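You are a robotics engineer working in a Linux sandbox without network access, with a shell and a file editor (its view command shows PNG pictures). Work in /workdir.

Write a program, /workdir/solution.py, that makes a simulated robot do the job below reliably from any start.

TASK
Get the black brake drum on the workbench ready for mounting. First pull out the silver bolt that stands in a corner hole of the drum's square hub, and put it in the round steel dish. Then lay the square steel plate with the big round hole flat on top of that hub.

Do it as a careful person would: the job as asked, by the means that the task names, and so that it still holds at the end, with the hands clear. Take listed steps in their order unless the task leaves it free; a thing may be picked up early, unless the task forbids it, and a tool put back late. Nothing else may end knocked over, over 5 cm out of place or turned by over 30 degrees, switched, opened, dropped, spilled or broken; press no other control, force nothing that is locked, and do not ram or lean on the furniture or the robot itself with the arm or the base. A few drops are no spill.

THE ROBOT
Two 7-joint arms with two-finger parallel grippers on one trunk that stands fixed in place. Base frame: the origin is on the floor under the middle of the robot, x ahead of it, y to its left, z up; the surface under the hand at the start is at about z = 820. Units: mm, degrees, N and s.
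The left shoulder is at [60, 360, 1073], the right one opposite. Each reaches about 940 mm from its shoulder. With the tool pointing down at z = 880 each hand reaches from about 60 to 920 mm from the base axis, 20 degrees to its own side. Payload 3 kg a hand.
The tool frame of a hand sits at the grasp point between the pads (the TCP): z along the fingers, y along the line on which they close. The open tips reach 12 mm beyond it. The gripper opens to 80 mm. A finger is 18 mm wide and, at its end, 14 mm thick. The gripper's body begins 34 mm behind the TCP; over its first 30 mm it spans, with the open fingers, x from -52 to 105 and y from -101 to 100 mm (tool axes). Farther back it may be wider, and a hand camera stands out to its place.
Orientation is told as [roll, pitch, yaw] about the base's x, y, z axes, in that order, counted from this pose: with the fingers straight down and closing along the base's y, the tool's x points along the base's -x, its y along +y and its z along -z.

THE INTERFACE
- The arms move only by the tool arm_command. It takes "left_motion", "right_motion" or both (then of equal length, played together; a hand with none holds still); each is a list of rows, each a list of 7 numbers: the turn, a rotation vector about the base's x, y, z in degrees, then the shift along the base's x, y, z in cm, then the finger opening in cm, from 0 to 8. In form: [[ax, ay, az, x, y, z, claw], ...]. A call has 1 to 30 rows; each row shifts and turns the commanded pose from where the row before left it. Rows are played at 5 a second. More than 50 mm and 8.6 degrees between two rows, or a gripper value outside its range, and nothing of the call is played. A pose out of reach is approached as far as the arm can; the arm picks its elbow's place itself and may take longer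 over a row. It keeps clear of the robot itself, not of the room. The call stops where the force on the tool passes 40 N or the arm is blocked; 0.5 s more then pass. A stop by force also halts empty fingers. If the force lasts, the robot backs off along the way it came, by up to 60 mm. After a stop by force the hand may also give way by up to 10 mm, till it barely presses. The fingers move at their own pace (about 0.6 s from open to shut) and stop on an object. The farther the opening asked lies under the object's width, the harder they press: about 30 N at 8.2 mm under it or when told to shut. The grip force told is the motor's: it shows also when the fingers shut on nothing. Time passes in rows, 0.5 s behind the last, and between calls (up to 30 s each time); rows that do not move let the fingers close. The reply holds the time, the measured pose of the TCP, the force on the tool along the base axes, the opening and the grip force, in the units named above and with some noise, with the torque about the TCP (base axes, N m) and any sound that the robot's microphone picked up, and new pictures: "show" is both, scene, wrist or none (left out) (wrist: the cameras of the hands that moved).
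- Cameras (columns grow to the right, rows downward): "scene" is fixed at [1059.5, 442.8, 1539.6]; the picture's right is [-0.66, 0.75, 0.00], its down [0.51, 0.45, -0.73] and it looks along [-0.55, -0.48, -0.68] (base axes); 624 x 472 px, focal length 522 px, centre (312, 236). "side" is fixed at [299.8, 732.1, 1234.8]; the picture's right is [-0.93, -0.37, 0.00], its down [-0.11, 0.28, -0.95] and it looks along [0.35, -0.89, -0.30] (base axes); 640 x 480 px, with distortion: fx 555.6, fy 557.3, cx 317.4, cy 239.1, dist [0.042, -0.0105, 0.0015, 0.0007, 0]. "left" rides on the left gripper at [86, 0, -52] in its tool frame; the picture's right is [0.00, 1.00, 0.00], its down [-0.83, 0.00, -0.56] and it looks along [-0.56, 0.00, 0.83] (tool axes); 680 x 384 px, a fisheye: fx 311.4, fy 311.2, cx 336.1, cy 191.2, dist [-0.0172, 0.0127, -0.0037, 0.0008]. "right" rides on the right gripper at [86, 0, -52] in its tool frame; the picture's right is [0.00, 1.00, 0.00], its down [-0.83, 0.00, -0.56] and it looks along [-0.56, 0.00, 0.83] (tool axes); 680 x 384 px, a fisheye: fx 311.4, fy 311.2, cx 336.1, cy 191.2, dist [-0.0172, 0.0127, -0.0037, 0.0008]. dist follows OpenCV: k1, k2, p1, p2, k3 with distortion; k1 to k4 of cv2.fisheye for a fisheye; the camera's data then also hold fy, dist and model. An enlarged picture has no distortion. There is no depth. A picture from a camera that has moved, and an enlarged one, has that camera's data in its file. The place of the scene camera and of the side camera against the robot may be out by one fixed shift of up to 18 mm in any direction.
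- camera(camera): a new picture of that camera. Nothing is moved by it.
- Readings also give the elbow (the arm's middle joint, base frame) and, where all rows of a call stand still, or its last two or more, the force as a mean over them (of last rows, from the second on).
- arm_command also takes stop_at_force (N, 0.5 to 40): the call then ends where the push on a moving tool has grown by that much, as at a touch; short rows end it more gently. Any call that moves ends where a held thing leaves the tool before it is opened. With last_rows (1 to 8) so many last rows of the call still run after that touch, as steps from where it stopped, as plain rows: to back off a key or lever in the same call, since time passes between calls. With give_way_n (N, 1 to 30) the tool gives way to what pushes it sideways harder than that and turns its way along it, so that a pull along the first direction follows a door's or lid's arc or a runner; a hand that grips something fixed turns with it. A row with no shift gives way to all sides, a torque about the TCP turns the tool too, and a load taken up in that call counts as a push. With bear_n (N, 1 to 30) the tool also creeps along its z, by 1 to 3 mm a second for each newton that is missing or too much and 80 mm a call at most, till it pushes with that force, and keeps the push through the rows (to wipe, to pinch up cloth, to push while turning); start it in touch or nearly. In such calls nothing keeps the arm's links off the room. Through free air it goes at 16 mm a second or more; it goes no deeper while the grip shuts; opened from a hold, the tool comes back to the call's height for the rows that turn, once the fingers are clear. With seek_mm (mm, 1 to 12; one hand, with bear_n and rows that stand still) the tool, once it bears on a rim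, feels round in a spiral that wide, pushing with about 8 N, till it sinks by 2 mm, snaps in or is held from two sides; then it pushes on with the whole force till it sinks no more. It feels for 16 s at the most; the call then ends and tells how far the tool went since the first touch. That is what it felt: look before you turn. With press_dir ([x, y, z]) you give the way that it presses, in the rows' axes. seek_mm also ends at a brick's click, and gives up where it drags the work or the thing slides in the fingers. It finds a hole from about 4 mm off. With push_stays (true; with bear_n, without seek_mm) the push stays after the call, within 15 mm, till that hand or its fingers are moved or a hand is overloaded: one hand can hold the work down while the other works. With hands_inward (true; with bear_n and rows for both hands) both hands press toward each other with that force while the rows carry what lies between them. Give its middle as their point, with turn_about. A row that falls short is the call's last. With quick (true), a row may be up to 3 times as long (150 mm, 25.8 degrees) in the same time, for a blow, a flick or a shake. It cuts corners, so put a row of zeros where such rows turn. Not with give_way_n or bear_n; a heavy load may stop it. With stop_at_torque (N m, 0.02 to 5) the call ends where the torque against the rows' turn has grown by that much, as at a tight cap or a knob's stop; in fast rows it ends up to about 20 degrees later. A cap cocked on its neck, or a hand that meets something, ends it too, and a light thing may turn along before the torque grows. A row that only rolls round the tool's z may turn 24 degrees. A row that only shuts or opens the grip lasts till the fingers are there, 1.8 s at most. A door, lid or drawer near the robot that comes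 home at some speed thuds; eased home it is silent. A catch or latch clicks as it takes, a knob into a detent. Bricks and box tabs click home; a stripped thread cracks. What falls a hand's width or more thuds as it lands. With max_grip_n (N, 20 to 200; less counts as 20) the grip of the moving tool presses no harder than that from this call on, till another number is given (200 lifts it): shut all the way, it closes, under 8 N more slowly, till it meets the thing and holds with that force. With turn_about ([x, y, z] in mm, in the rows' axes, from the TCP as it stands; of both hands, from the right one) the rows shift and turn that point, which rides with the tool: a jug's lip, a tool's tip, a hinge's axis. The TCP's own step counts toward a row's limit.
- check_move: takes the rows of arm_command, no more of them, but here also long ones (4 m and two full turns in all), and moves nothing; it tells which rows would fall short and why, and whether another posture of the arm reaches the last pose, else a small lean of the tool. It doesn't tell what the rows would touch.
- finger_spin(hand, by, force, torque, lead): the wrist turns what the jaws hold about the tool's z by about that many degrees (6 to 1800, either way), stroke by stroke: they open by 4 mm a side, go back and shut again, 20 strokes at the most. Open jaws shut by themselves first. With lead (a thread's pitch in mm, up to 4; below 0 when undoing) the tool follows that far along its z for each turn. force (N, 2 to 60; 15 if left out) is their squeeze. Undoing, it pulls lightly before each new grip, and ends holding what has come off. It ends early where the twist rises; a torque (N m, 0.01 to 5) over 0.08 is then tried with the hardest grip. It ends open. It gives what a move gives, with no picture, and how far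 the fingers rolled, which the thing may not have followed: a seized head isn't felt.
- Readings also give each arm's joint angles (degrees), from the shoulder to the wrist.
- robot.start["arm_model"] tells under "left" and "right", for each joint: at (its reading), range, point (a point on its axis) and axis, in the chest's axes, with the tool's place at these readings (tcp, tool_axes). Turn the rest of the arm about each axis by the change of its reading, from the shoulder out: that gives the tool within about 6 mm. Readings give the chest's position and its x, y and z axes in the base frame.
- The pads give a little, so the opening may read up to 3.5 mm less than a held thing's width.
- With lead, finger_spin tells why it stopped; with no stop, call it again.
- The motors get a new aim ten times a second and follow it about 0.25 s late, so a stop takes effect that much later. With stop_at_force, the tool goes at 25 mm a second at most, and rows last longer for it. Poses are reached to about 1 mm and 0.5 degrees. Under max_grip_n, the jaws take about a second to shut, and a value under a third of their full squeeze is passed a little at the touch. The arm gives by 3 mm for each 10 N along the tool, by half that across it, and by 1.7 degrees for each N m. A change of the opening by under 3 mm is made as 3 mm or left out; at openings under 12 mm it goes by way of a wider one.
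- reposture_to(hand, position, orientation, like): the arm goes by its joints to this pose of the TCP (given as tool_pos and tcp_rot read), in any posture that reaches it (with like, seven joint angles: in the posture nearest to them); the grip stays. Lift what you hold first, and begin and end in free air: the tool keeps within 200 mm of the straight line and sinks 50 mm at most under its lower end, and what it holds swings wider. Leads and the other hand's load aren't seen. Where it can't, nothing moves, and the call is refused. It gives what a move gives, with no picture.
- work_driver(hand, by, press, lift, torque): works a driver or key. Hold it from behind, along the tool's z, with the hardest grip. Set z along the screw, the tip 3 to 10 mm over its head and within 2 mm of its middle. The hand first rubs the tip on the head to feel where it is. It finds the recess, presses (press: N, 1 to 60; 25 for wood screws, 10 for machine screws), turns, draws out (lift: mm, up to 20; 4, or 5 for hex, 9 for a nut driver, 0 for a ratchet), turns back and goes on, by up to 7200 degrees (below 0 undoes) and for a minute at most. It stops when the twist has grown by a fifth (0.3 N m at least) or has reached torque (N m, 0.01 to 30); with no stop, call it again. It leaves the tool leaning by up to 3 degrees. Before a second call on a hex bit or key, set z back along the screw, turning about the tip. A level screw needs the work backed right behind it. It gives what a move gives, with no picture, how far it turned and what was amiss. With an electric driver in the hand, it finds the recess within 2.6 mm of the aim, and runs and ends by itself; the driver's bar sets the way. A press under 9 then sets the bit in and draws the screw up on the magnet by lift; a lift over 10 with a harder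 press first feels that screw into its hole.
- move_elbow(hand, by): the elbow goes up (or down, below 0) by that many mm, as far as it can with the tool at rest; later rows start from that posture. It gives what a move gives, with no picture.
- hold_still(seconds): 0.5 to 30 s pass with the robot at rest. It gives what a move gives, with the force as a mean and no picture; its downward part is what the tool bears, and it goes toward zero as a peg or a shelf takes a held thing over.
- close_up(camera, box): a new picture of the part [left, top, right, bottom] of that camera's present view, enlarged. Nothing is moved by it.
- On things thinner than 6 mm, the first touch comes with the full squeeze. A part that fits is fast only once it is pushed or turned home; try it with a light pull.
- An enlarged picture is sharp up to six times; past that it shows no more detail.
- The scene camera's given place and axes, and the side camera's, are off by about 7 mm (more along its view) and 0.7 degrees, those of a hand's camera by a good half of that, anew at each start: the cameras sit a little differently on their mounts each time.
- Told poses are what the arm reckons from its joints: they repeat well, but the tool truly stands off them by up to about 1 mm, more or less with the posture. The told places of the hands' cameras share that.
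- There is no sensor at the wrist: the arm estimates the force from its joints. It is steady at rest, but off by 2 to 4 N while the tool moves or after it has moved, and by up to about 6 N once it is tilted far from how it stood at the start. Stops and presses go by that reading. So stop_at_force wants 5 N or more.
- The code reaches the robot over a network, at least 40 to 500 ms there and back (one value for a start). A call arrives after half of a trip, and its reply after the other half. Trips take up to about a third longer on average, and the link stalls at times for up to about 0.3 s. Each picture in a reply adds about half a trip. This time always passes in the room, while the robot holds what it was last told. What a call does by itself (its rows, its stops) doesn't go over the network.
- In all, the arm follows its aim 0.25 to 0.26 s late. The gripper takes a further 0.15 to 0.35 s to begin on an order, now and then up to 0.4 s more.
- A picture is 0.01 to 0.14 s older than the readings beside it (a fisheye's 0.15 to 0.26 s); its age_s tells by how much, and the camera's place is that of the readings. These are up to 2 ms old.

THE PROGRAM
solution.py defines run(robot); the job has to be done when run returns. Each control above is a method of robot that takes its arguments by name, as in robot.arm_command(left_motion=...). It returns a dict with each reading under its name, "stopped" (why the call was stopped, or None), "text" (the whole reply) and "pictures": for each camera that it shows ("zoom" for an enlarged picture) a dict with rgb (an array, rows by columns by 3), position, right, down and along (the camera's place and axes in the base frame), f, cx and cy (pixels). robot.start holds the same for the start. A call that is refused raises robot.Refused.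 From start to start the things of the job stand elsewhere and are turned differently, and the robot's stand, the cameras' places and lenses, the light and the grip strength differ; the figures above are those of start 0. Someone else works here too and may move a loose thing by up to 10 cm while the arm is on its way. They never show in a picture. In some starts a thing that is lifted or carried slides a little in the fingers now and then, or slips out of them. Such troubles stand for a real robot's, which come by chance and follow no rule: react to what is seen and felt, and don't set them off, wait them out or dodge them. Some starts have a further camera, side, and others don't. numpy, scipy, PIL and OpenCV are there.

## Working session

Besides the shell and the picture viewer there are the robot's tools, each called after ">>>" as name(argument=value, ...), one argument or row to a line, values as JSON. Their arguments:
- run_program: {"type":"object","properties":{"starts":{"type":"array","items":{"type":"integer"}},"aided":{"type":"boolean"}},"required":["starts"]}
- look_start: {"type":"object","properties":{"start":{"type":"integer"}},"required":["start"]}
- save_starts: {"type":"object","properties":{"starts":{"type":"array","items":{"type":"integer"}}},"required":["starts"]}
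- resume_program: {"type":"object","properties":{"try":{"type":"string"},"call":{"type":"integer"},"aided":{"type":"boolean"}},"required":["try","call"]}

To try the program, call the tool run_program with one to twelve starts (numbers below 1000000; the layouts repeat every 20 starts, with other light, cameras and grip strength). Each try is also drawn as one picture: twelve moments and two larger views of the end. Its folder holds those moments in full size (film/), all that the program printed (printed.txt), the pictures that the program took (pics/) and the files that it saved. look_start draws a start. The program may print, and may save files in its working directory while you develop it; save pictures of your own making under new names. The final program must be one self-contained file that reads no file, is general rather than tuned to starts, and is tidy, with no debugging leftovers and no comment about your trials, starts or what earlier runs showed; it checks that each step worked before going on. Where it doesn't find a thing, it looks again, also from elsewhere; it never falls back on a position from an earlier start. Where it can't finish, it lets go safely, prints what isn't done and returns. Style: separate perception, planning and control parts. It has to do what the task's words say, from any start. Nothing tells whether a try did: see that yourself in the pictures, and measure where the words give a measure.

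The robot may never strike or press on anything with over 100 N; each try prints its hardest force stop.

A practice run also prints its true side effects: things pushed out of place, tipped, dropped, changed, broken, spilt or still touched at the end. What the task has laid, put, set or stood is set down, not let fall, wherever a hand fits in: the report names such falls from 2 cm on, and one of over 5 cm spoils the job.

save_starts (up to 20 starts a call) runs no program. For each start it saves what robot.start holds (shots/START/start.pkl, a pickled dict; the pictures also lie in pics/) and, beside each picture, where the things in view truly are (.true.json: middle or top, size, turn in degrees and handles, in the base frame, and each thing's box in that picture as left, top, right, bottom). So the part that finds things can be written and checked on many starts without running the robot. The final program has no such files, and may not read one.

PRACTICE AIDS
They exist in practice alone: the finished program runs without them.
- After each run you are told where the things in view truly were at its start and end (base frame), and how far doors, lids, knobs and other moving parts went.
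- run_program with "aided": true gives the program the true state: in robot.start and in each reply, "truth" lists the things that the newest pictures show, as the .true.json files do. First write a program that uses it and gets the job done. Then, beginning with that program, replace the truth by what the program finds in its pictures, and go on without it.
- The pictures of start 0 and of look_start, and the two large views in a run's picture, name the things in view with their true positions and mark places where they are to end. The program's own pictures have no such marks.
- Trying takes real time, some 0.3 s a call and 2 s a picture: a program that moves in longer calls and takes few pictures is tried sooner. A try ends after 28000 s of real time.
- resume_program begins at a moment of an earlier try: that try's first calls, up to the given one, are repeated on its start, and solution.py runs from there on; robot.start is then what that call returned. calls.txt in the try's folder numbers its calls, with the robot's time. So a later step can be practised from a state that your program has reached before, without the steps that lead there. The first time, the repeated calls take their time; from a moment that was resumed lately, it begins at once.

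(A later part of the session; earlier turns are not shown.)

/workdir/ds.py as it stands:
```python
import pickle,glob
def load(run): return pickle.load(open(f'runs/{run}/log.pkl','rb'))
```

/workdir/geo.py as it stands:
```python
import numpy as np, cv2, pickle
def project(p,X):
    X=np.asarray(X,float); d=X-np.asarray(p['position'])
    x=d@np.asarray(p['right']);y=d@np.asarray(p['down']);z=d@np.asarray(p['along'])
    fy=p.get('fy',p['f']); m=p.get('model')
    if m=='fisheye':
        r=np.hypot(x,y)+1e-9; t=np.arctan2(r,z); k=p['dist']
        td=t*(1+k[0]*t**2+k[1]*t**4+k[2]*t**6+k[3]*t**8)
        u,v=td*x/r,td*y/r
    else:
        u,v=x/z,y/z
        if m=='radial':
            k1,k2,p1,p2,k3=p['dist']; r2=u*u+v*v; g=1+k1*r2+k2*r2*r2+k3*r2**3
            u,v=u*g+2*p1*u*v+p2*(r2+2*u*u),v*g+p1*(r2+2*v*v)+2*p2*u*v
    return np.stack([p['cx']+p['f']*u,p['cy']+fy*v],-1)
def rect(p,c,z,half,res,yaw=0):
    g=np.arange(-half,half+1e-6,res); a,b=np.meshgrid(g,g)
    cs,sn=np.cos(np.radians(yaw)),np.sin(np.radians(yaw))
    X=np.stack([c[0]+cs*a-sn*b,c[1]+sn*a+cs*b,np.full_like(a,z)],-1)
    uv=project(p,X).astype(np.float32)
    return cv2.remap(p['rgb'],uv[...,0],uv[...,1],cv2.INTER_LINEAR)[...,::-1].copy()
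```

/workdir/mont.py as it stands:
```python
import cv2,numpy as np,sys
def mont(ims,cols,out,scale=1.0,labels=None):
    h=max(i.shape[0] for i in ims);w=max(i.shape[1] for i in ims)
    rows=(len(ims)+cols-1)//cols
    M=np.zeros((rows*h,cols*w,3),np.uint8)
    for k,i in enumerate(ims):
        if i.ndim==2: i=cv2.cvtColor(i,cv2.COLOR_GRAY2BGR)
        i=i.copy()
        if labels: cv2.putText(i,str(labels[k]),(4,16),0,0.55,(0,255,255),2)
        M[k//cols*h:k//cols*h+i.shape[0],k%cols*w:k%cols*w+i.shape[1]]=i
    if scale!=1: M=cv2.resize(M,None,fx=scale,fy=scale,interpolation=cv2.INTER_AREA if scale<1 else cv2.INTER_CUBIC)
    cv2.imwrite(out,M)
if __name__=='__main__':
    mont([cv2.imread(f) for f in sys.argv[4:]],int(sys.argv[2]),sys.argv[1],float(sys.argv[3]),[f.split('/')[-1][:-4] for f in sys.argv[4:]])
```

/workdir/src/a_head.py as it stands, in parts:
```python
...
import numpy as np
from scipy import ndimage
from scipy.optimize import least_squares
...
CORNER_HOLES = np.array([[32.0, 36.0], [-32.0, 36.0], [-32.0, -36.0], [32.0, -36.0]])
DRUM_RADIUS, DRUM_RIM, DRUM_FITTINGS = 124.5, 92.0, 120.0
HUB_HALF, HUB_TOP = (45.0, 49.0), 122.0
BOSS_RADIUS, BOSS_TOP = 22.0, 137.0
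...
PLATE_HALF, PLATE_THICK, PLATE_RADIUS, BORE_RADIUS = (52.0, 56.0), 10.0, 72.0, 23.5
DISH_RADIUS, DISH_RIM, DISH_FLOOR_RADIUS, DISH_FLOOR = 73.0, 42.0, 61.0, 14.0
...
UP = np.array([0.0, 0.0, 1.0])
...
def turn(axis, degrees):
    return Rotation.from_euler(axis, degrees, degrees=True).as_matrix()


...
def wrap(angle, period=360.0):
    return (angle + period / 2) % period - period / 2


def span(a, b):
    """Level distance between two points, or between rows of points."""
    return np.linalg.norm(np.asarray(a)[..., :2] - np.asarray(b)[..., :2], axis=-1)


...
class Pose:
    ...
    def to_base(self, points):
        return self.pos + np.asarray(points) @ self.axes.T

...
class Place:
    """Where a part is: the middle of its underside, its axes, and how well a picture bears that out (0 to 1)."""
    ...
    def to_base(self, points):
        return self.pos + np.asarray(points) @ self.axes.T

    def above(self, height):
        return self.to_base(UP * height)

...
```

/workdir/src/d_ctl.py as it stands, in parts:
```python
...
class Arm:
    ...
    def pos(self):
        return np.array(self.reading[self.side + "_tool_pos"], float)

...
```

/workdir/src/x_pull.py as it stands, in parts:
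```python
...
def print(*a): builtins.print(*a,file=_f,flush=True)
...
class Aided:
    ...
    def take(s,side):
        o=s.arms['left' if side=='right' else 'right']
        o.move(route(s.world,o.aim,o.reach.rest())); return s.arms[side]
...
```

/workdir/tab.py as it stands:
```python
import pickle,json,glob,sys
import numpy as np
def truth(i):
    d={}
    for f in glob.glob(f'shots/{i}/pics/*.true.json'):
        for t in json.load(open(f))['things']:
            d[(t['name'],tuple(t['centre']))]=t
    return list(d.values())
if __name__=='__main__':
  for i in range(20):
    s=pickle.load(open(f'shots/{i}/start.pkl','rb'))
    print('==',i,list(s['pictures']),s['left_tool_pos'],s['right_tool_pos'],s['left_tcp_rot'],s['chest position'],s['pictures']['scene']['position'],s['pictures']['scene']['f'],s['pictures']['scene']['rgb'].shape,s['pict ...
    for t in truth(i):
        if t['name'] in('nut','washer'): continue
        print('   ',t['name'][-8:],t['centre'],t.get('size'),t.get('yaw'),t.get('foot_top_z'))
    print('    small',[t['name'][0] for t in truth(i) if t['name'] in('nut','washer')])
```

```bash
cd /workdir; cat > src/b1_see.py <<'E'
# ======================================================================================
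# Perception
# ======================================================================================

@dataclass(frozen=True)
class View:
    """A picture, with the place of its camera. The axes are the picture's right, its down and the line of sight."""
    picture: dict
    tone: np.ndarray
    pos: np.ndarray
    axes: np.ndarray

    @classmethod
    def of(cls, picture):
        grey = picture["rgb"].astype(np.float32).mean(axis=2)
        axes = Rotation.from_matrix(np.column_stack([picture[key] for key in ("right", "down", "along")]))
        return cls(picture, cv2.GaussianBlur(np.log(grey + 14), (0, 0), 0.6), np.array(picture["position"], float),
                   axes.as_matrix())

    def remounted(self, mount):
        """The view with its camera shifted and turned in its own frame; mount holds the shift and the turn."""
        spin = Rotation.from_rotvec(mount[3:], degrees=True).as_matrix()
        return replace(self, pos=self.pos + self.axes @ mount[:3], axes=self.axes @ spin)

    def project(self, points):
        x, y, z = np.moveaxis((np.asarray(points) - self.pos) @ self.axes, -1, 0)
        lens = self.picture
        if lens.get("model") == "fisheye":
            radius = np.hypot(x, y) + 1e-9
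            angle = np.arctan2(radius, z)
            scale = angle * np.polyval([*lens["dist"][::-1], 1], np.minimum(angle, 1.5) ** 2) / radius
            u, v = x * scale, y * scale
        else:
            u, v = (np.clip(part / np.maximum(z, 1e-3), -2, 2) for part in (x, y))
            if "dist" in lens:
                k1, k2, p1, p2, k3 = lens["dist"]
                r2 = u * u + v * v
                scale = np.polyval([k3, k2, k1, 1], r2)
                u, v = (u * scale + 2 * p1 * u * v + p2 * (r2 + 2 * u * u),
                        v * scale + 2 * p2 * u * v + p1 * (r2 + 2 * v * v))
        return np.stack([lens["cx"] + lens["f"] * u, lens["cy"] + lens.get("fy", lens["f"]) * v], axis=-1)

    def sample(self, points, image=None):
        """The tones (or the values of another image) at a grid of points; NaN outside the picture."""
        pixels = self.project(points).astype(np.float32)
        return cv2.remap(self.tone if image is None else image, pixels[..., 0], pixels[..., 1], cv2.INTER_LINEAR,
                         borderValue=(np.nan,) * 3)


@dataclass(frozen=True)
class Outline:
    """Points on level edges of a part, in its own frame. Where `signed`, the normal points from dark to bright."""
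    points: np.ndarray
    normals: np.ndarray
    signed: np.ndarray
    weights: np.ndarray

    def __add__(self, other):
        return Outline(*(np.concatenate(pair) for pair in zip(vars(self).values(), vars(other).values())))

    def __getitem__(self, chosen):
        return Outline(*(values[chosen] for values in vars(self).values()))


def edge(points, normals, height, inside, weight):
    """A closed edge with outward normals. inside: 1 if it is brighter there, -1 if darker, 0 if either may be."""
    count = len(points)
    return Outline(np.column_stack([points, np.full(count, height)]),
                   np.column_stack([normals, np.zeros(count)]) * (-inside or 1),
                   np.full(count, bool(inside)), np.full(count, weight / count))


def circle(radius, height, inside=0, weight=1.0, centre=(0, 0)):
    angles = np.linspace(0, 2 * np.pi, int(np.clip(radius * 1.6, 14, 90)), endpoint=False)
    normals = np.column_stack([np.cos(angles), np.sin(angles)])
    return edge(centre + radius * normals, normals, height, inside, weight)


def square(half, height, inside=0, weight=1.0, corner=13.0):
    points, normals = [], []
    for sx, sy in itertools.product((1, -1), repeat=2):
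        x, y = half[0] - corner, half[1] - corner
        bend = [(np.cos(a), np.sin(a)) for a in np.radians((20, 45, 70))]
        way = [(1, 0)] * 8 + bend + [(0, 1)] * 8
        steps = (np.arange(8) + 0.5) / 8
        core = [(x, y * s) for s in steps] + [(x, y)] * 3 + [(x * s, y) for s in steps]
        points.append((np.array(core) + corner * np.array(way)) * (sx, sy))
        normals.append(np.array(way) * (sx, sy))
    return edge(np.vstack(points), np.vstack(normals), height, inside, weight)


def corner_holes(radius, height, weight):
    holes = [circle(radius, height, -1, weight / 4, centre) for centre in CORNER_HOLES]
    return sum(holes[1:], holes[0])


DRUM = circle(DRUM_RADIUS, DRUM_RIM, -1, 0.6) + circle(BOSS_RADIUS - 1, BOSS_TOP - 2, 1, 0.4)
HUB = (corner_holes(5.5, HUB_TOP, 0.5) + square(HUB_HALF, HUB_TOP, 1, 0.3, 12.0)
       + circle(BOSS_RADIUS, BOSS_TOP - 3, 1, 0.2))
PLATE = corner_holes(6.0, PLATE_THICK, 0.4) + square(PLATE_HALF, PLATE_THICK, 0, 0.35) + circle(BORE_RADIUS, PLATE_THICK, 0, 0.25)
DISH = circle(DISH_RADIUS + 1.5, DISH_RIM, 0, 0.6) + circle(DISH_FLOOR_RADIUS, DISH_FLOOR, 0, 0.4)


def level_grid(low, high, step):
    """Points of a level grid between two corners, at the height of the first; rows run along x, columns along y."""
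    x, y = np.meshgrid(np.arange(low[0], high[0], step), np.arange(low[1], high[1], step), indexing="ij")
    return np.dstack([x, y, np.full(x.shape, low[2])])


def edge_field(view, grid, faint=0.02):
    """The direction of the edge at each point of the grid as a complex number, of length near 1 for a clear edge."""
    tone = cv2.GaussianBlur(view.sample(grid), (0, 0), 0.8)
    along_x, along_y = np.gradient(tone)
    slope = np.nan_to_num(along_x + 1j * along_y)
    return (slope / np.sqrt(abs(slope) ** 2 + faint ** 2)).astype(np.complex64)


def search(view, outline, low, high, step, yaws=(0.0,), count=1):
    """The best places of an upright part between two corners; the first corner gives the height it stands at."""
    margin = span(outline.points, (0, 0)).max() + 3 * step
    grid = level_grid(np.subtract(low, (margin, margin, 0)), np.add(high, (margin, margin, 0)), step)
    shape = [fft.next_fast_len(size) for size in grid.shape[:2]]
    layers = []
    for height, signed in sorted(set(zip(outline.points[:, 2], outline.signed))):
        edges = edge_field(view, grid + height * UP)
        chosen = (outline.points[:, 2] == height) & (outline.signed == signed)
        layers.append((outline[chosen], 1 if signed else 2, fft.fft2(edges if signed else edges ** 2, shape)))
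    scores = []
    for yaw in yaws:
        spectrum, spin = 0, np.exp(1j * np.radians(yaw))
        for part, power, edges in layers:
            cells = (part.points[:, 0] + 1j * part.points[:, 1]) * spin / step
            template = np.zeros(shape, np.complex64)
            np.add.at(template, (np.rint(cells.real).astype(int), np.rint(cells.imag).astype(int)),
                      part.weights * ((part.normals[:, 0] + 1j * part.normals[:, 1]) * spin) ** power)
            spectrum = spectrum + edges * np.conj(fft.fft2(template))
        scores.append(fft.ifft2(spectrum).real[:grid.shape[0], :grid.shape[1]])
    best, best_yaw = np.max(scores, axis=0), np.take(yaws, np.argmax(scores, axis=0))
    best[np.any((grid < low)[..., :2] | (grid > high)[..., :2], axis=-1)] = -1
    places = []
    for _ in range(count):
        cell = np.unravel_index(np.argmax(best), best.shape)
        places.append(Place(grid[cell], turn("z", best_yaw[cell]), float(best[cell])))
        best[span(grid, grid[cell]) < margin / 2] = -1
    return places


E
sed -i 's/^from scipy import ndimage/from scipy import fft, ndimage/' src/a_head.py
cat > t1.py <<'E'
import pickle,sys,time
exec(open('src/a_head.py').read()+open('src/b1_see.py').read())
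from tab import truth
cam=sys.argv[1]
res={}
for i in range(0,60):
    s=pickle.load(open(f'shots/{i}/start.pkl','rb')); v=View.of(s['pictures'][cam]); T=truth(i)
    line=f'{i:2d}'
    for key,o,yaws,step in (('drum',DRUM,(0.,),3.),('dish',DISH,(0.,),2.),('plate',PLATE,np.arange(0,180,6.),2.5)):
        t=[t for t in T if key in t['name']][0]
        t0=time.time(); P=search(v,o,(150,-800,820),(1100,900,820),step,yaws,2); dt=time.time()-t0
        d=[span(p.pos,t['centre']) for p in P]
        line+=f' | {key} d={d[0]:4.0f} s={P[0].score:.2f} 2nd={P[1].score:.2f}'+(f' yaw {wrap(P[0].yaw-t["yaw"],180):4.0f}' if key=='plate' else '')+f' {dt:.1f}s'+(' XXX' if d[0]>40 else '')
    print(line,flush=True)
E
python3 t1.py scene
```

```text
 0 | drum d=  46 s=0.43 2nd=0.41 0.1s XXX | dish d=  13 s=0.70 2nd=0.38 0.2s | plate d=   3 s=0.93 2nd=0.44 yaw   -2 0.5s
 1 | drum d=  25 s=0.57 2nd=0.54 0.1s | dish d=  36 s=0.50 2nd=0.42 0.2s | plate d=  17 s=0.84 2nd=0.46 yaw   -2 0.5s
 2 | drum d=  11 s=0.69 2nd=0.46 0.1s | dish d=  12 s=0.47 2nd=0.44 0.2s | plate d=  10 s=0.90 2nd=0.46 yaw    0 0.4s
 3 | drum d= 382 s=0.45 2nd=0.45 0.1s XXX | dish d=  41 s=0.66 2nd=0.43 0.2s XXX | plate d=  26 s=0.86 2nd=0.52 yaw    1 0.5s
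 4 | drum d=   7 s=0.58 2nd=0.50 0.1s | dish d=  12 s=0.57 2nd=0.40 0.2s | plate d=  10 s=0.84 2nd=0.51 yaw   -2 0.4s
 5 | drum d= 125 s=0.52 2nd=0.47 0.1s XXX | dish d=  18 s=0.45 2nd=0.41 0.2s | plate d=  16 s=0.94 2nd=0.40 yaw    2 0.5s
 6 | drum d=  46 s=0.57 2nd=0.53 0.1s XXX | dish d=   8 s=0.38 2nd=0.33 0.2s | plate d=  17 s=0.83 2nd=0.53 yaw    1 0.5s
 7 | drum d=  16 s=0.79 2nd=0.49 0.1s | dish d=  16 s=0.66 2nd=0.46 0.2s | plate d=  16 s=0.94 2nd=0.57 yaw   -2 0.5s
 8 | drum d=  10 s=0.66 2nd=0.59 0.1s | dish d=  21 s=0.80 2nd=0.42 0.2s | plate d=  14 s=0.90 2nd=0.54 yaw   -1 0.5s
 9 | drum d=   5 s=0.70 2nd=0.62 0.1s | dish d=   7 s=0.56 2nd=0.33 0.2s | plate d=   8 s=0.82 2nd=0.41 yaw    2 0.5s
10 | drum d=   5 s=0.62 2nd=0.41 0.1s | dish d=  15 s=0.69 2nd=0.46 0.2s | plate d=   3 s=0.86 2nd=0.39 yaw   -1 0.4s
11 | drum d=  16 s=0.64 2nd=0.51 0.1s | dish d=  17 s=0.67 2nd=0.39 0.2s | plate d=  12 s=0.86 2nd=0.50 yaw    2 0.5s
12 | drum d=  11 s=0.80 2nd=0.43 0.1s | dish d=  14 s=0.61 2nd=0.38 0.2s | plate d=   9 s=0.89 2nd=0.56 yaw   -1 0.5s
13 | drum d=   7 s=0.52 2nd=0.50 0.1s | dish d=   7 s=0.73 2nd=0.39 0.2s | plate d=  13 s=0.89 2nd=0.49 yaw   -0 0.5s
14 | drum d= 131 s=0.51 2nd=0.50 0.1s XXX | dish d=  20 s=0.55 2nd=0.39 0.2s | plate d=  20 s=0.81 2nd=0.44 yaw   -2 0.6s
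15 | drum d=  35 s=0.57 2nd=0.55 0.1s | dish d= 293 s=0.38 2nd=0.37 0.1s XXX | plate d=  32 s=0.81 2nd=0.39 yaw    2 0.4s
16 | drum d=   9 s=0.74 2nd=0.55 0.1s | dish d=  11 s=0.70 2nd=0.44 0.2s | plate d=   6 s=0.85 2nd=0.50 yaw    0 0.4s
17 | drum d=  15 s=0.78 2nd=0.44 0.1s | dish d=  18 s=0.58 2nd=0.45 0.2s | plate d=  13 s=0.82 2nd=0.52 yaw   -2 0.5s
18 | drum d=  20 s=0.77 2nd=0.43 0.1s | dish d=  27 s=0.72 2nd=0.37 0.2s | plate d=  22 s=0.82 2nd=0.54 yaw    1 0.5s
19 | drum d=  19 s=0.50 2nd=0.44 0.1s | dish d=  21 s=0.48 2nd=0.38 0.2s | plate d=   3 s=0.79 2nd=0.46 yaw    3 0.4s
20 | drum d=   8 s=0.61 2nd=0.52 0.1s | dish d=  18 s=0.62 2nd=0.43 0.1s | plate d=  15 s=0.91 2nd=0.42 yaw   -2 0.5s
21 | drum d= 124 s=0.52 2nd=0.51 0.1s XXX | dish d=  21 s=0.48 2nd=0.41 0.2s | plate d=  16 s=0.85 2nd=0.46 yaw   -2 0.5s
22 | drum d=   4 s=0.54 2nd=0.52 0.1s | dish d=   3 s=0.77 2nd=0.45 0.2s | plate d=   5 s=0.94 2nd=0.50 yaw    0 0.5s
23 | drum d=   9 s=0.55 2nd=0.47 0.1s | dish d=  13 s=0.73 2nd=0.41 0.2s | plate d=  16 s=0.83 2nd=0.41 yaw    1 0.5s
24 | drum d=  43 s=0.57 2nd=0.50 0.1s XXX | dish d=  27 s=0.45 2nd=0.38 0.2s | plate d=  18 s=0.83 2nd=0.52 yaw   -2 0.5s
25 | drum d=  14 s=0.71 2nd=0.48 0.1s | dish d=   7 s=0.79 2nd=0.41 0.2s | plate d=   7 s=0.89 2nd=0.56 yaw    2 0.4s
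26 | drum d=  11 s=0.81 2nd=0.46 0.1s | dish d=  11 s=0.70 2nd=0.35 0.2s | plate d=  13 s=0.79 2nd=0.47 yaw    1 0.4s
27 | drum d=  21 s=0.64 2nd=0.43 0.1s | dish d=  28 s=0.65 2nd=0.41 0.2s | plate d=  23 s=0.86 2nd=0.52 yaw   -2 0.5s
28 | drum d=  35 s=0.80 2nd=0.49 0.1s | dish d=  44 s=0.53 2nd=0.36 0.1s XXX | plate d=  30 s=0.79 2nd=0.56 yaw   -1 0.5s
29 | drum d=  14 s=0.76 2nd=0.47 0.1s | dish d=   6 s=0.49 2nd=0.41 0.2s | plate d=  11 s=0.82 2nd=0.57 yaw    2 0.5s
30 | drum d=  17 s=0.62 2nd=0.53 0.1s | dish d=  18 s=0.42 2nd=0.36 0.2s | plate d=  24 s=0.88 2nd=0.46 yaw   -1 0.5s
31 | drum d=  23 s=0.59 2nd=0.45 0.1s | dish d=  24 s=0.55 2nd=0.38 0.1s | plate d=  23 s=0.87 2nd=0.46 yaw    2 0.3s
32 | drum d=  20 s=0.65 2nd=0.43 0.1s | dish d=  19 s=0.64 2nd=0.43 0.2s | plate d=  22 s=0.86 2nd=0.55 yaw   -1 0.5s
33 | drum d=  61 s=0.46 2nd=0.45 0.1s XXX | dish d= 310 s=0.44 2nd=0.44 0.2s XXX | plate d=   2 s=0.90 2nd=0.46 yaw   -0 0.3s
34 | drum d= 106 s=0.55 2nd=0.52 0.1s XXX | dish d=   2 s=0.59 2nd=0.35 0.1s | plate d=   9 s=0.88 2nd=0.50 yaw   -2 0.3s
35 | drum d=   5 s=0.58 2nd=0.54 0.1s | dish d=   6 s=0.60 2nd=0.41 0.1s | plate d=   4 s=0.92 2nd=0.52 yaw    2 0.3s
36 | drum d= 145 s=0.60 2nd=0.43 0.1s XXX | dish d=  18 s=0.60 2nd=0.41 0.1s | plate d=  16 s=0.94 2nd=0.44 yaw    0 0.4s
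37 | drum d=  13 s=0.59 2nd=0.44 0.1s | dish d=  10 s=0.57 2nd=0.43 0.2s | plate d=  13 s=0.81 2nd=0.51 yaw   -2 0.4s
38 | drum d=  32 s=0.92 2nd=0.43 0.1s | dish d=  45 s=0.53 2nd=0.38 0.1s XXX | plate d=  34 s=0.81 2nd=0.55 yaw    1 0.4s
39 | drum d=  12 s=0.73 2nd=0.52 0.1s | dish d=   8 s=0.60 2nd=0.34 0.2s | plate d=  16 s=0.91 2nd=0.52 yaw    3 0.4s
40 | drum d=  20 s=0.54 2nd=0.42 0.1s | dish d=  17 s=0.76 2nd=0.42 0.1s | plate d=  19 s=0.93 2nd=0.41 yaw   -2 0.4s
41 | drum d=  12 s=0.74 2nd=0.52 0.1s | dish d=  16 s=0.54 2nd=0.40 0.1s | plate d=  11 s=0.95 2nd=0.44 yaw   -2 0.4s
42 | drum d= 171 s=0.57 2nd=0.53 0.1s XXX | dish d=  23 s=0.51 2nd=0.40 0.2s | plate d=  13 s=0.90 2nd=0.43 yaw    0 0.4s
43 | drum d=  11 s=0.67 2nd=0.52 0.1s | dish d=  11 s=0.70 2nd=0.40 0.1s | plate d=  17 s=0.80 2nd=0.52 yaw    1 0.4s
44 | drum d=  12 s=0.65 2nd=0.50 0.1s | dish d=  23 s=0.53 2nd=0.40 0.1s | plate d=  19 s=0.84 2nd=0.52 yaw   -2 0.3s
45 | drum d= 114 s=0.55 2nd=0.47 0.1s XXX | dish d=  33 s=0.67 2nd=0.46 0.2s | plate d=  20 s=0.94 2nd=0.40 yaw    2 0.4s
46 | drum d=   6 s=0.66 2nd=0.43 0.1s | dish d=   7 s=0.51 2nd=0.31 0.1s | plate d=   2 s=0.82 2nd=0.52 yaw    1 0.3s
47 | drum d=  16 s=0.83 2nd=0.46 0.1s | dish d=  26 s=0.57 2nd=0.41 0.1s | plate d=  21 s=0.83 2nd=0.58 yaw    4 0.4s
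48 | drum d=  53 s=0.55 2nd=0.52 0.1s XXX | dish d=  13 s=0.64 2nd=0.37 0.1s | plate d=   6 s=0.86 2nd=0.48 yaw   -1 0.4s
49 | drum d=  15 s=0.60 2nd=0.60 0.1s | dish d=  22 s=0.44 2nd=0.36 0.1s | plate d=  27 s=0.86 2nd=0.40 yaw    2 0.4s
50 | drum d=  54 s=0.55 2nd=0.50 0.1s XXX | dish d=  48 s=0.47 2nd=0.40 0.1s XXX | plate d=  36 s=0.89 2nd=0.50 yaw   -1 0.4s
51 | drum d=   8 s=0.76 2nd=0.39 0.1s | dish d=  15 s=0.52 2nd=0.43 0.2s | plate d=   4 s=0.87 2nd=0.52 yaw    2 0.5s
52 | drum d=  30 s=0.62 2nd=0.59 0.1s | dish d= 228 s=0.39 2nd=0.38 0.1s XXX | plate d=  27 s=0.84 2nd=0.39 yaw   -1 0.3s
53 | drum d= 127 s=0.45 2nd=0.45 0.1s XXX | dish d=  27 s=0.61 2nd=0.42 0.2s | plate d=  19 s=0.95 2nd=0.44 yaw   -0 0.4s
54 | drum d=  10 s=0.62 2nd=0.39 0.1s | dish d=   5 s=0.73 2nd=0.37 0.1s | plate d=  10 s=0.84 2nd=0.47 yaw   -2 0.6s
55 | drum d=  33 s=0.56 2nd=0.53 0.1s | dish d=  35 s=0.54 2nd=0.38 0.2s | plate d=  28 s=0.94 2nd=0.53 yaw    2 0.4s
56 | drum d=  26 s=0.73 2nd=0.49 0.1s | dish d=  29 s=0.79 2nd=0.37 0.2s | plate d=  22 s=0.88 2nd=0.52 yaw    0 0.4s
57 | drum d=   5 s=0.81 2nd=0.44 0.1s | dish d=  10 s=0.68 2nd=0.41 0.1s | plate d=   6 s=0.85 2nd=0.52 yaw   -2 0.4s
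58 | drum d=  13 s=0.65 2nd=0.39 0.1s | dish d=  12 s=0.55 2nd=0.40 0.2s | plate d=   6 s=0.81 2nd=0.43 yaw    1 0.4s
59 | drum d= 127 s=0.49 2nd=0.48 0.1s XXX | dish d=  29 s=0.42 2nd=0.37 0.1s | plate d=  20 s=0.84 2nd=0.48 yaw    3 0.4s
```

```bash
cd /workdir; python3 - <<'E'
import pickle,cv2,numpy as np
from geo import rect
from tab import truth
from mont import mont
ims=[];lab=[]
for i in (0,3,5,6,14,21,33,34,36,42,53,59):
    s=pickle.load(open(f'shots/{i}/start.pkl','rb')); T=truth(i); t=[t for t in T if 'drum' in t['name']][0]
    im=rect(s['pictures']['scene'],t['centre'],912,190,1.0); cv2.circle(im,(190,190),124,(0,255,0),1); ims.append(im); lab.append(i)
mont(ims,4,'v/m.png',1,lab)
ims=[];lab=[]
for i in (1,2,5,6,15,19,21,24,29,30,33,49,50,52,59,8,22,25):
    s=pickle.load(open(f'shots/{i}/start.pkl','rb')); T=truth(i); t=[t for t in T if 'dish' in t['name']][0]
    im=rect(s['pictures']['scene'],t['centre'],862,130,1.0); ims.append(im); lab.append(i)
mont(ims,6,'v/m2.png',1,lab)
E
```

```text
(no output)
```

View /workdir/v/m.png

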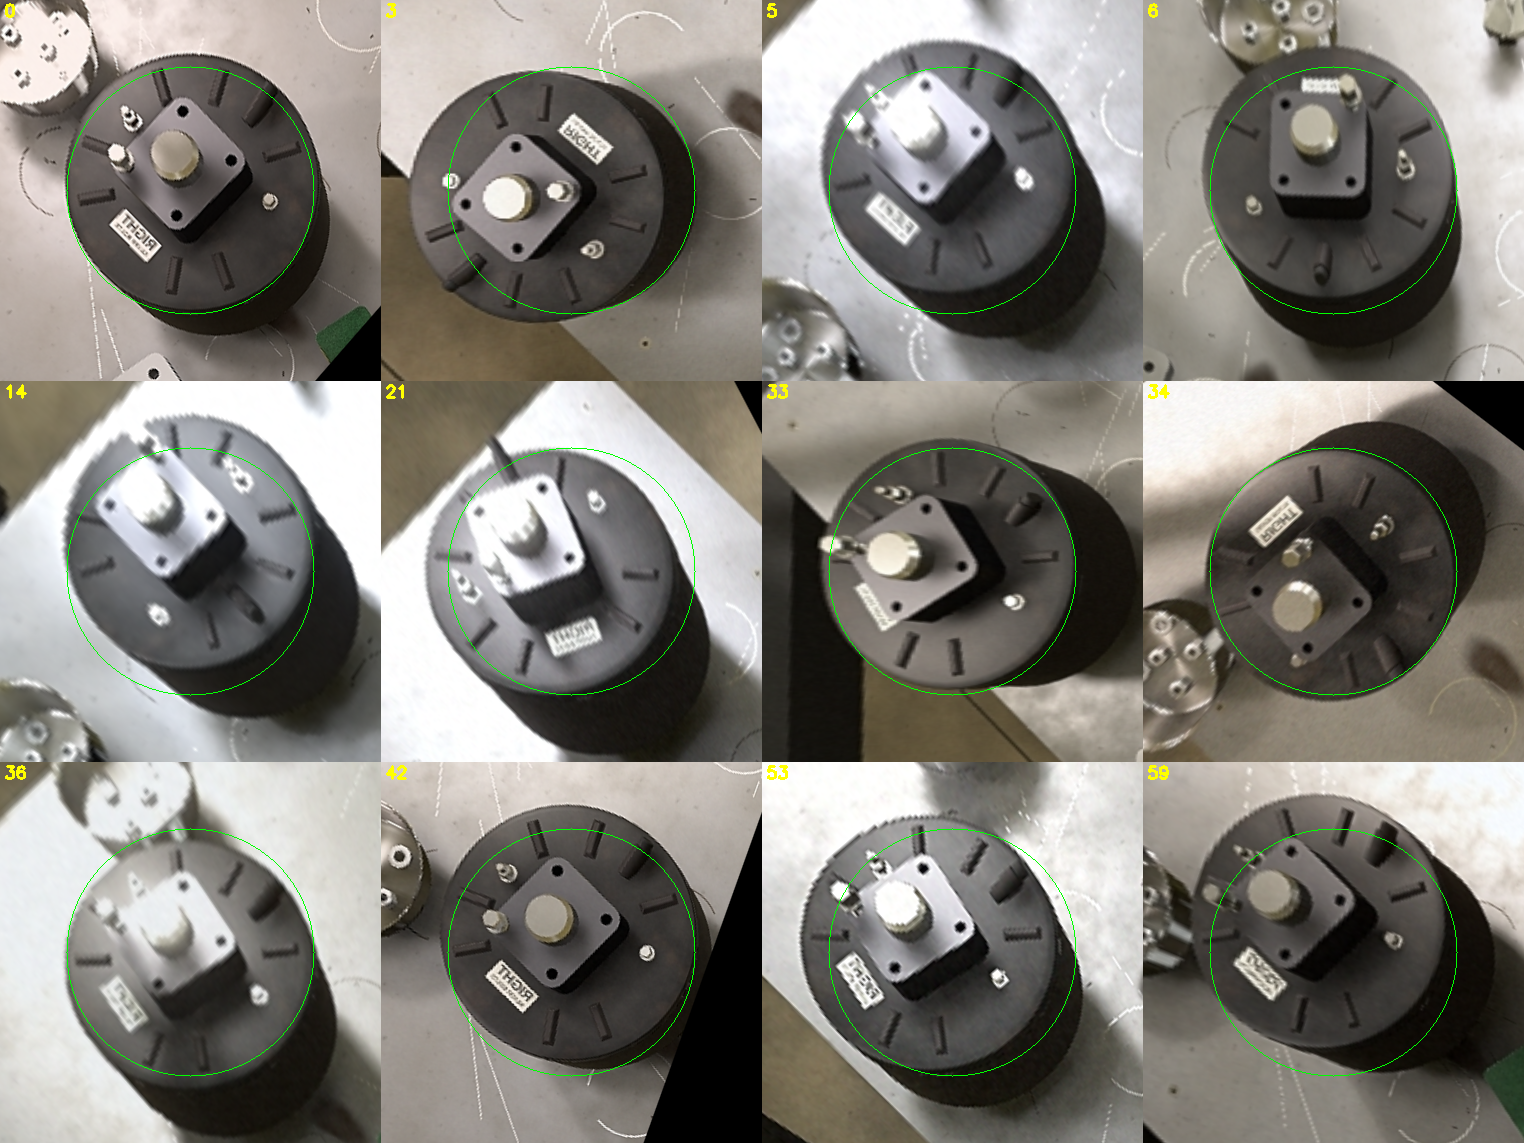

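View /workdir/v/m2.png

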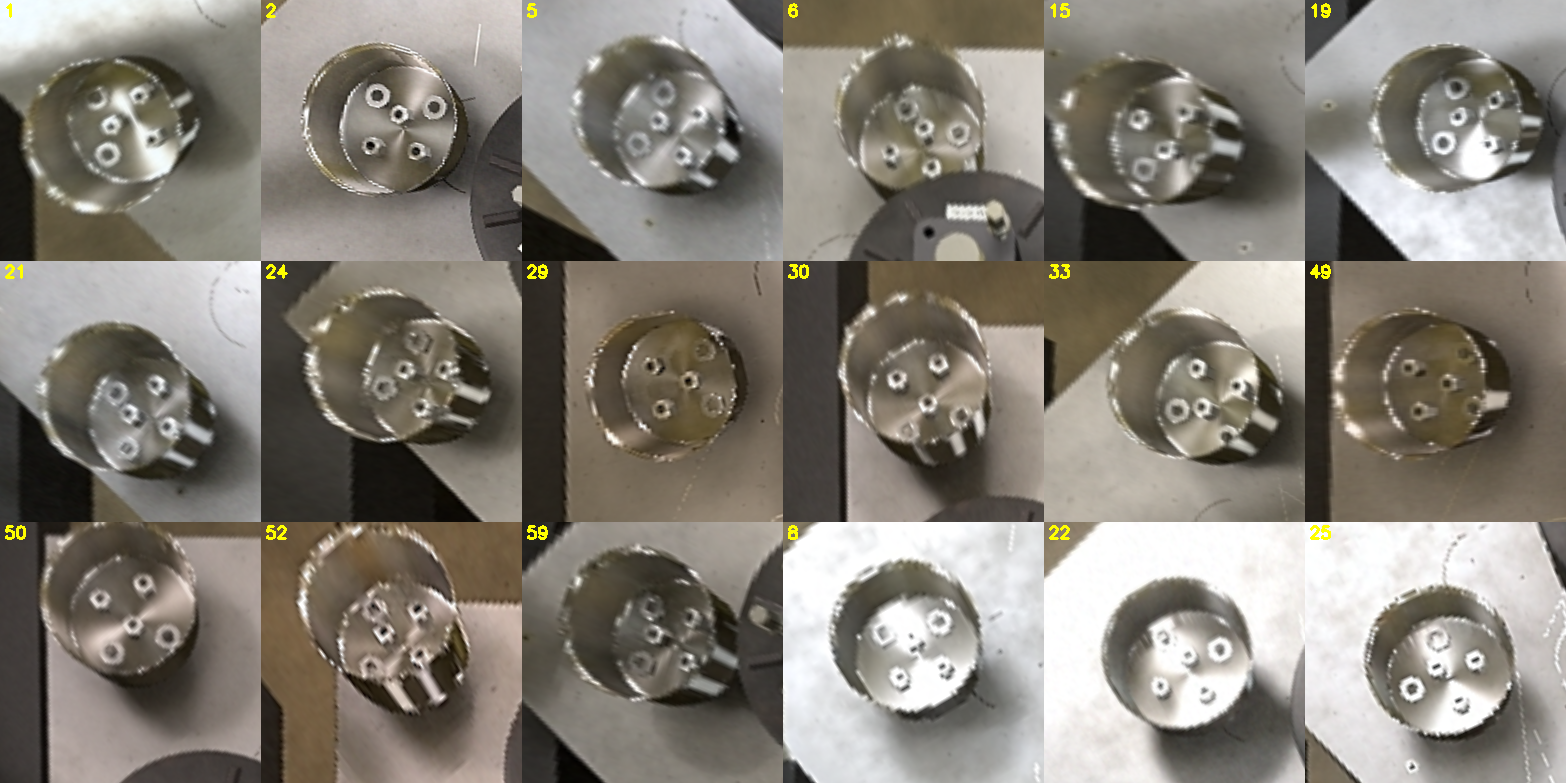

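```bash
cd /workdir; python3 - <<'E'
import re
s=open('src/b1_see.py').read()
s=s.replace('''DRUM = circle(DRUM_RADIUS, DRUM_RIM, -1, 0.6) + circle(BOSS_RADIUS - 1, BOSS_TOP - 2, 1, 0.4)
HUB = (corner_holes(5.5, HUB_TOP, 0.5) + square(HUB_HALF, HUB_TOP, 1, 0.3, 12.0)
       + circle(BOSS_RADIUS, BOSS_TOP - 3, 1, 0.2))
''','''HUB = (corner_holes(5.5, HUB_TOP, 0.35) + square(HUB_HALF, HUB_TOP, 1, 0.4, 12.0)
       + circle(BOSS_RADIUS, BOSS_TOP - 3, 1, 0.25))
RIM = circle(DRUM_RADIUS, DRUM_RIM, 0, 0.5)
DRUM = HUB + RIM
''')
s=s.replace('''        layers.append((outline[chosen], 1 if signed else 2, fft.fft2(edges if signed else edges ** 2, shape)))''','''        edges = edges if signed else ndimage.gaussian_filter(edges ** 2, 1.0)
        layers.append((outline[chosen], 1 if signed else 2, fft.fft2(edges, shape) / outline.weights.sum()))''')
open('src/b1_see.py','w').write(s)
E
cat > t1.py <<'E'
import pickle,sys,time
exec(open('src/a_head.py').read()+open('src/b1_see.py').read())
from tab import truth
cam=sys.argv[1]; keys=sys.argv[2].split(',')
res={k:[] for k in keys}
for i in range(0,60):
    s=pickle.load(open(f'shots/{i}/start.pkl','rb')); v=View.of(s['pictures'][cam]); T=truth(i)
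    for key,o,yaws,step in (('drum',DRUM,np.arange(0,180,7.5),3.),('dish',DISH,(0.,),2.),('plate',PLATE,np.arange(0,180,6.),2.5)):
        if key not in keys: continue
        t=[t for t in T if key in t['name']][0]
        t0=time.time(); P=search(v,o,(150,-800,820),(1100,900,820),step,yaws,5); dt=time.time()-t0
        good=[p.score for p in P if span(p.pos,t['centre'])<55]; bad=[p.score for p in P if span(p.pos,t['centre'])>=55]
        res[key].append((i,good[0] if good else 0,bad[0]))
for k,r in res.items():
    r=np.array(r); m=r[:,1]-r[:,2]; o=np.argsort(m)
    print(k,'good min/med',r[:,1].min().round(2),np.median(r[:,1]).round(2),'bad med/max',np.median(r[:,2]).round(2),r[:,2].max().round(2),'worst',[(int(r[j,0]),float(r[j,1].round(2)),float(r[j,2].round(2))) for j in o[:8]])
E
python3 t1.py scene drum,dish,plate
```

```text
drum good min/med 0.61 0.78 bad med/max 0.31 0.37 worst [(36, 0.61, 0.37), (31, 0.63, 0.31), (9, 0.68, 0.32), (13, 0.69, 0.33), (10, 0.69, 0.31), (21, 0.73, 0.35), (28, 0.76, 0.37), (15, 0.68, 0.29)]
dish good min/med 0.32 0.52 bad med/max 0.35 0.43 worst [(33, 0.39, 0.41), (52, 0.35, 0.35), (15, 0.35, 0.35), (30, 0.36, 0.34), (6, 0.32, 0.3), (59, 0.37, 0.34), (5, 0.4, 0.37), (2, 0.43, 0.39)]
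plate good min/med 0.71 0.77 bad med/max 0.46 0.56 worst [(28, 0.73, 0.56), (47, 0.73, 0.55), (29, 0.75, 0.54), (43, 0.72, 0.49), (46, 0.74, 0.51), (6, 0.75, 0.52), (38, 0.74, 0.5), (18, 0.74, 0.5)]
```

```bash
cd /workdir; cat > t2.py <<'E'
import pickle,sys,time
exec(open('src/a_head.py').read()+open('src/b1_see.py').read())
from tab import truth
cam=sys.argv[1]
R=[]
def busy(v,p,faint):
    c=p.above(DISH_FLOOR+8); g=level_grid(c-(60,60,0),c+(60,60,0),2.0)
    e=edge_field(v,g,faint); m=span(g,c)<50
    T=ndimage.gaussian_filter(abs(e)**2,4)-abs(ndimage.gaussian_filter(e**2,4))
    return float((abs(e)**2)[m].mean()), float(T[m].mean()), float(np.sqrt(T[m].clip(0)).mean())
for i in range(0,60):
    s=pickle.load(open(f'shots/{i}/start.pkl','rb')); v=View.of(s['pictures'][cam]); T=truth(i)
    t=[t for t in T if 'dish' in t['name']][0]; d=[t for t in T if 'drum' in t['name']][0]
    P=search(v,DISH,(150,-800,820),(1100,900,820),2.,(0.,),25)
    P=[p for p in P if span(p.pos,d['centre'])>150]
    R.append([(span(p.pos,t['centre'])<55,p.score,*busy(v,p,0.03),*p.pos[:2]) for p in P])
for name,f in (('s',lambda r:r[1]),('s+b',lambda r:r[1]+r[2]),('s+T',lambda r:r[1]+r[3]),('s+2T',lambda r:r[1]+2*r[3]),('s+sqrt',lambda r:r[1]+r[4]),('s*sqrt',lambda r:r[1]*r[4])):
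    r=np.array([(i,max([f(c) for c in C if c[0]] or [0]),max(f(c) for c in C if not c[0])) for i,C in enumerate(R)]); o=np.argsort(r[:,1]/r[:,2])
    print(name,'good min/med',r[:,1].min().round(2),np.median(r[:,1]).round(2),'bad med/max',np.median(r[:,2]).round(2),r[:,2].max().round(2),'worst',[(int(r[j,0]),float(r[j,1].round(2)),float(r[j,2].round(2))) for j in o[:6]])
E
python3 t2.py scene
```

```text
s good min/med 0.32 0.52 bad med/max 0.34 0.43 worst [(52, 0.35, 0.35), (15, 0.35, 0.35), (30, 0.36, 0.34), (59, 0.37, 0.34), (5, 0.4, 0.36), (6, 0.32, 0.29)]
s+b good min/med 0.88 1.16 bad med/max 0.84 1.06 worst [(48, 0.88, 0.87), (53, 0.93, 0.88), (36, 0.95, 0.87), (19, 1.11, 0.98), (28, 1.12, 0.98), (41, 1.23, 1.06)]
s+T good min/med 0.74 0.96 bad med/max 0.56 0.77 worst [(48, 0.74, 0.62), (53, 0.8, 0.61), (19, 0.94, 0.71), (15, 0.81, 0.61), (41, 1.04, 0.77), (52, 0.84, 0.62)]
s+2T good min/med 0.87 1.43 bad med/max 0.84 1.19 worst [(48, 0.87, 0.9), (53, 1.03, 0.84), (19, 1.44, 1.16), (28, 1.37, 1.07), (41, 1.58, 1.19), (36, 1.02, 0.77)]
s+sqrt good min/med 0.93 1.17 bad med/max 0.78 0.97 worst [(48, 0.93, 0.85), (53, 1.01, 0.86), (15, 1.01, 0.85), (52, 1.04, 0.85), (19, 1.14, 0.92), (36, 1.02, 0.81)]
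s*sqrt good min/med 0.2 0.34 bad med/max 0.13 0.21 worst [(48, 0.2, 0.17), (15, 0.22, 0.17), (53, 0.25, 0.18), (52, 0.24, 0.17), (36, 0.25, 0.16), (5, 0.27, 0.16)]
```

```bash
cd /workdir; cat > src/b2_fit.py <<'E'
@dataclass(frozen=True)
class Match:
    """Points of an outline, and the edges that were found for them in a view: a pixel and the way across it."""
    outline: Outline
    pixels: np.ndarray
    across: np.ndarray

    def misses(self, view, place):
        return ((view.project(place.to_base(self.outline.points)) - self.pixels) * self.across).sum(axis=1)


def trace(view, outline, place, within):
    """Looks for the edge of each point of the outline, up to `within` mm to either side of where it should be."""
    offsets = np.arange(-within - 0.4, within + 0.5, 0.2)
    lines = place.to_base(outline.points[:, None] + offsets[:, None] * outline.normals[:, None])
    pixels = view.project(lines)
    stride = np.linalg.norm(pixels[:, -1] - pixels[:, 0], axis=1) / len(offsets) + 1e-9
    slope = np.nan_to_num(ndimage.gaussian_filter1d(view.sample(lines), 1.5, axis=1, order=1, mode="nearest")) / stride[:, None]
    slope = np.where(outline.signed[:, None], slope, abs(slope))
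    peaks = (slope == ndimage.maximum_filter1d(slope, 3, axis=1)) & (slope > 0.015) & (abs(offsets) <= within)
    best = np.argmax(peaks * slope * np.exp(-(offsets / within) ** 2), axis=1)
    found = np.flatnonzero(peaks.any(axis=1))
    points = lines[found, best[found]]
    along = view.project(points + np.cross(UP, outline.normals[found]) @ place.axes.T * 0.5) - view.project(points)
    across = along[:, ::-1] * (1, -1) / np.linalg.norm(along, axis=1, keepdims=True)
    return Match(outline[found], pixels[found, best[found]], across)


def nudged(place, change):
    """The place shifted by change[:3], and turned by the rotation vector change[3:]."""
    return replace(place, pos=place.pos + change[:3],
                   axes=Rotation.from_rotvec(change[3:], degrees=True).as_matrix() @ place.axes)


def weighed(match, misses, pixel_noise=0.7, worth=12.0):
    """Residuals in which stray edges count for little, and a whole outline as much as `worth` sure points."""
    return np.sign(misses) * np.sqrt(worth * match.outline.weights * np.log1p((misses / pixel_noise) ** 2))


def refine(view, outline, guess, leeway):
    """Fits the outline to the edges in the view. leeway: how far each of the six values of a nudge may be off."""
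    change = np.zeros(6)
    for within in (4.0, 3.0, 2.0, 1.4):
        match = trace(view, outline, nudged(guess, change * leeway), within)
        change = least_squares(lambda c: np.append(
            weighed(match, match.misses(view, nudged(guess, c * leeway)), within / 2), c), change, max_nfev=12).x
    place = nudged(guess, change * leeway)
    close = abs(match.misses(view, place)) < 1.2
    return replace(place, score=float(match.outline.weights[close].sum() / outline.weights.sum())), match


E
cat > t3.py <<'E'
import pickle,sys,time,glob
exec(open('src/a_head.py').read()+open('src/b1_see.py').read()+open('src/b2_fit.py').read())
from ds import load
from mont import mont
def overlay(v,o,p,m=None,k=2,half=130):
    im=cv2.resize(v.picture['rgb'][...,::-1],None,fx=k,fy=k,interpolation=cv2.INTER_CUBIC)
    im=(255*(im/255.)**0.7).astype(np.uint8)
    uv=v.project(p.to_base(o.points))
    for q in uv: cv2.circle(im,tuple(np.rint((q+.5)*k-.5).astype(int)),1,(0,0,255),-1)
    if m is not None:
        for q in m.pixels: cv2.circle(im,tuple(np.rint((q+.5)*k-.5).astype(int)),0,(0,255,0),-1)
    c=np.rint(np.clip(uv.mean(0),half,np.array(v.tone.shape[::-1])-half)*k).astype(int)
    return im[c[1]-half*k:c[1]+half*k,c[0]-half*k:c[0]+half*k]
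if __name__=='__main__':
  ims=[];lab=[]
  key,o,tags={'hub':('drum',HUB,('hub','hub_near')),'plate':('plate',PLATE,('plate','plate_near')),'dish':('dish',DISH,('dish','dish_near','bolt_down'))}[sys.argv[1]]
  for run in ('006_start0','007_start1','007_start3','007_start7','007_start15','007_start18','007_start8','007_start6','007_start11'):
    for e in load(run):
        if e['tag'] not in tags: continue
        t=[t for t in e['truth'] if key in t['name']][0]; v=View.of(e['pic']); c=np.array([*t['centre'][:2],820.])
        t0=time.time()
        P=search(v,o,c-(120,120,0),c+(120,120,0),1.5,np.arange(0,180,4.) if key!='dish' else (0.,),2); t1=time.time()
        p,m=refine(v,o,P[0],np.array([10,10,6,.4,.4,10]))
        print(run,e['tag'],e['cam'],'coarse %.2f %.2f'%(P[0].score,P[1].score),'fit %.2f'%p.score,(p.pos-c).round(1),'yaw %.1f lean %.1f'%(wrap(p.yaw-t['yaw'],180),p.lean),'rms %.2f'%np.median(abs(m.misses(v,p))),'t %.2f %.2f'%(t1-t0,time.time()-t1))
        ims.append(overlay(v,o,p,m)); lab.append(run[4:]+e['tag'])
  n=int(sys.argv[2]); mont(ims[::n][:9],3,'v/m.png',1,lab[::n])
E
python3 t3.py hub 5
```

```text
006_start0 hub left coarse 0.88 0.30 fit 0.80 [-7.1 -4.6  3.4] yaw 0.1 lean 0.1 rms 0.35 t 0.19 0.04
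006_start0 hub left coarse 0.89 0.35 fit 0.75 [-5.   7.4  2.6] yaw 0.1 lean 0.1 rms 0.45 t 0.16 0.04
006_start0 hub left coarse 0.90 0.31 fit 0.80 [-8.   1.8  4. ] yaw 0.2 lean 0.1 rms 0.41 t 0.14 0.03
006_start0 hub_near left coarse 0.80 0.41 fit 0.71 [-9.   2.4  2. ] yaw 0.3 lean 0.1 rms 0.40 t 0.12 0.03
007_start1 hub right coarse 0.76 0.32 fit 0.64 [ 5.7 -3.1 -4.2] yaw 0.7 lean 0.1 rms 0.74 t 0.15 0.03
007_start1 hub right coarse 0.84 0.30 fit 0.73 [-3.7 -4.4 -2.7] yaw 0.8 lean 0.1 rms 0.74 t 0.12 0.04
007_start1 hub right coarse 0.77 0.29 fit 0.74 [ 1.1 -5.5 -3.5] yaw 0.5 lean 0.0 rms 0.61 t 0.12 0.04
007_start1 hub_near right coarse 0.75 0.34 fit 0.71 [-3.3 -3.9 -2.4] yaw 0.4 lean 0.2 rms 0.61 t 0.13 0.04
007_start3 hub right coarse 0.88 0.33 fit 0.67 [ 0.3 -4.7  3.2] yaw 0.2 lean 0.1 rms 0.58 t 0.13 0.04
007_start3 hub right coarse 0.72 0.33 fit 0.63 [-3.7  0.1  2.9] yaw 0.3 lean 0.1 rms 0.60 t 0.13 0.04
007_start3 hub right coarse 0.80 0.35 fit 0.67 [-2.8 -3.4  3.4] yaw 0.3 lean 0.1 rms 0.51 t 0.12 0.03
007_start3 hub_near right coarse 0.42 0.31 fit 0.42 [-3.9 -0.9  0.7] yaw 0.3 lean 0.1 rms 0.89 t 0.14 0.04
007_start7 hub right coarse 0.75 0.29 fit 0.69 [-1.8 -1.8 -6. ] yaw -0.6 lean 0.1 rms 0.67 t 0.16 0.04
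007_start7 hub right coarse 0.77 0.33 fit 0.74 [-0.8  1.9 -4.9] yaw -0.6 lean 0.1 rms 0.57 t 0.11 0.04
007_start7 hub right coarse 0.72 0.31 fit 0.77 [-1.6  0.2 -5.6] yaw -0.4 lean 0.1 rms 0.63 t 0.13 0.04
007_start7 hub_near right coarse 0.43 0.31 fit 0.45 [-1.8 -0.6 -4.7] yaw -0.6 lean 0.1 rms 0.59 t 0.14 0.05
007_start15 hub right coarse 0.89 0.31 fit 0.75 [4.7 1.4 2.9] yaw 0.2 lean 0.1 rms 0.57 t 0.14 0.04
007_start15 hub right coarse 0.88 0.32 fit 0.70 [-0.5 -4.1  3.2] yaw 0.1 lean 0.1 rms 0.57 t 0.15 0.05
007_start15 hub right coarse 0.83 0.37 fit 0.72 [ 3.2 -3.   3. ] yaw 0.1 lean 0.1 rms 0.68 t 0.14 0.03
007_start15 hub_near right coarse 0.65 0.31 fit 0.69 [ 1. -3.  4.] yaw 0.4 lean 0.2 rms 0.44 t 0.12 0.04
007_start18 hub right coarse 0.69 0.30 fit 0.72 [ 1.8 -2.1  0. ] yaw 0.2 lean 0.0 rms 0.40 t 0.14 0.04
007_start18 hub right coarse 0.89 0.29 fit 0.82 [-0.9 -1.1  0.7] yaw 0.1 lean 0.1 rms 0.47 t 0.14 0.03
007_start18 hub right coarse 0.78 0.32 fit 0.75 [ 0.3 -2.1  0.4] yaw 0.3 lean 0.1 rms 0.48 t 0.13 0.03
007_start18 hub_near right coarse 0.83 0.35 fit 0.74 [-1.3 -1.2 -0.1] yaw 0.2 lean 0.1 rms 0.45 t 0.12 0.04
007_start8 hub right coarse 0.75 0.30 fit 0.80 [ 4.4  3.  -4.8] yaw -0.6 lean 0.0 rms 0.43 t 0.13 0.04
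007_start8 hub right coarse 0.74 0.32 fit 0.73 [ 2.6 -3.6 -4.9] yaw -0.7 lean 0.0 rms 0.37 t 0.12 0.04
007_start8 hub right coarse 0.80 0.31 fit 0.75 [ 5.1 -0.8 -4.9] yaw -0.6 lean 0.0 rms 0.38 t 0.15 0.04
007_start8 hub_near right coarse 0.58 0.33 fit 0.72 [ 4.9  3.1 -4.8] yaw -0.7 lean 0.1 rms 0.42 t 0.14 0.03
007_start6 hub left coarse 0.80 0.34 fit 0.73 [ 0.5  4.8 -6. ] yaw 0.4 lean 0.1 rms 0.68 t 0.13 0.04
007_start6 hub left coarse 0.75 0.35 fit 0.73 [ 5.   2.1 -6.2] yaw 0.3 lean 0.1 rms 0.57 t 0.13 0.04
007_start6 hub left coarse 0.78 0.32 fit 0.72 [ 3.   4.2 -6.1] yaw 0.4 lean 0.0 rms 0.62 t 0.13 0.04
007_start6 hub_near left coarse 0.53 0.38 fit 0.56 [ 5.5  1.3 -5.2] yaw 0.9 lean 0.2 rms 0.57 t 0.12 0.04
007_start11 hub left coarse 0.57 0.34 fit 0.44 [-5.6 -7.   2.6] yaw -89.8 lean 0.1 rms 0.74 t 0.12 0.04
007_start11 hub left coarse 0.42 0.34 fit 0.74 [  3.1   1.  -10.1] yaw 0.4 lean 0.0 rms 0.66 t 0.15 0.05
007_start11 hub left coarse 0.46 0.32 fit 0.76 [  1.7   3.6 -10.4] yaw 0.1 lean 0.0 rms 0.72 t 0.15 0.04
007_start11 hub_near left coarse 0.60 0.30 fit 0.50 [-8.5 -9.6  0.5] yaw 89.6 lean 0.0 rms 0.69 t 0.13 0.04
```

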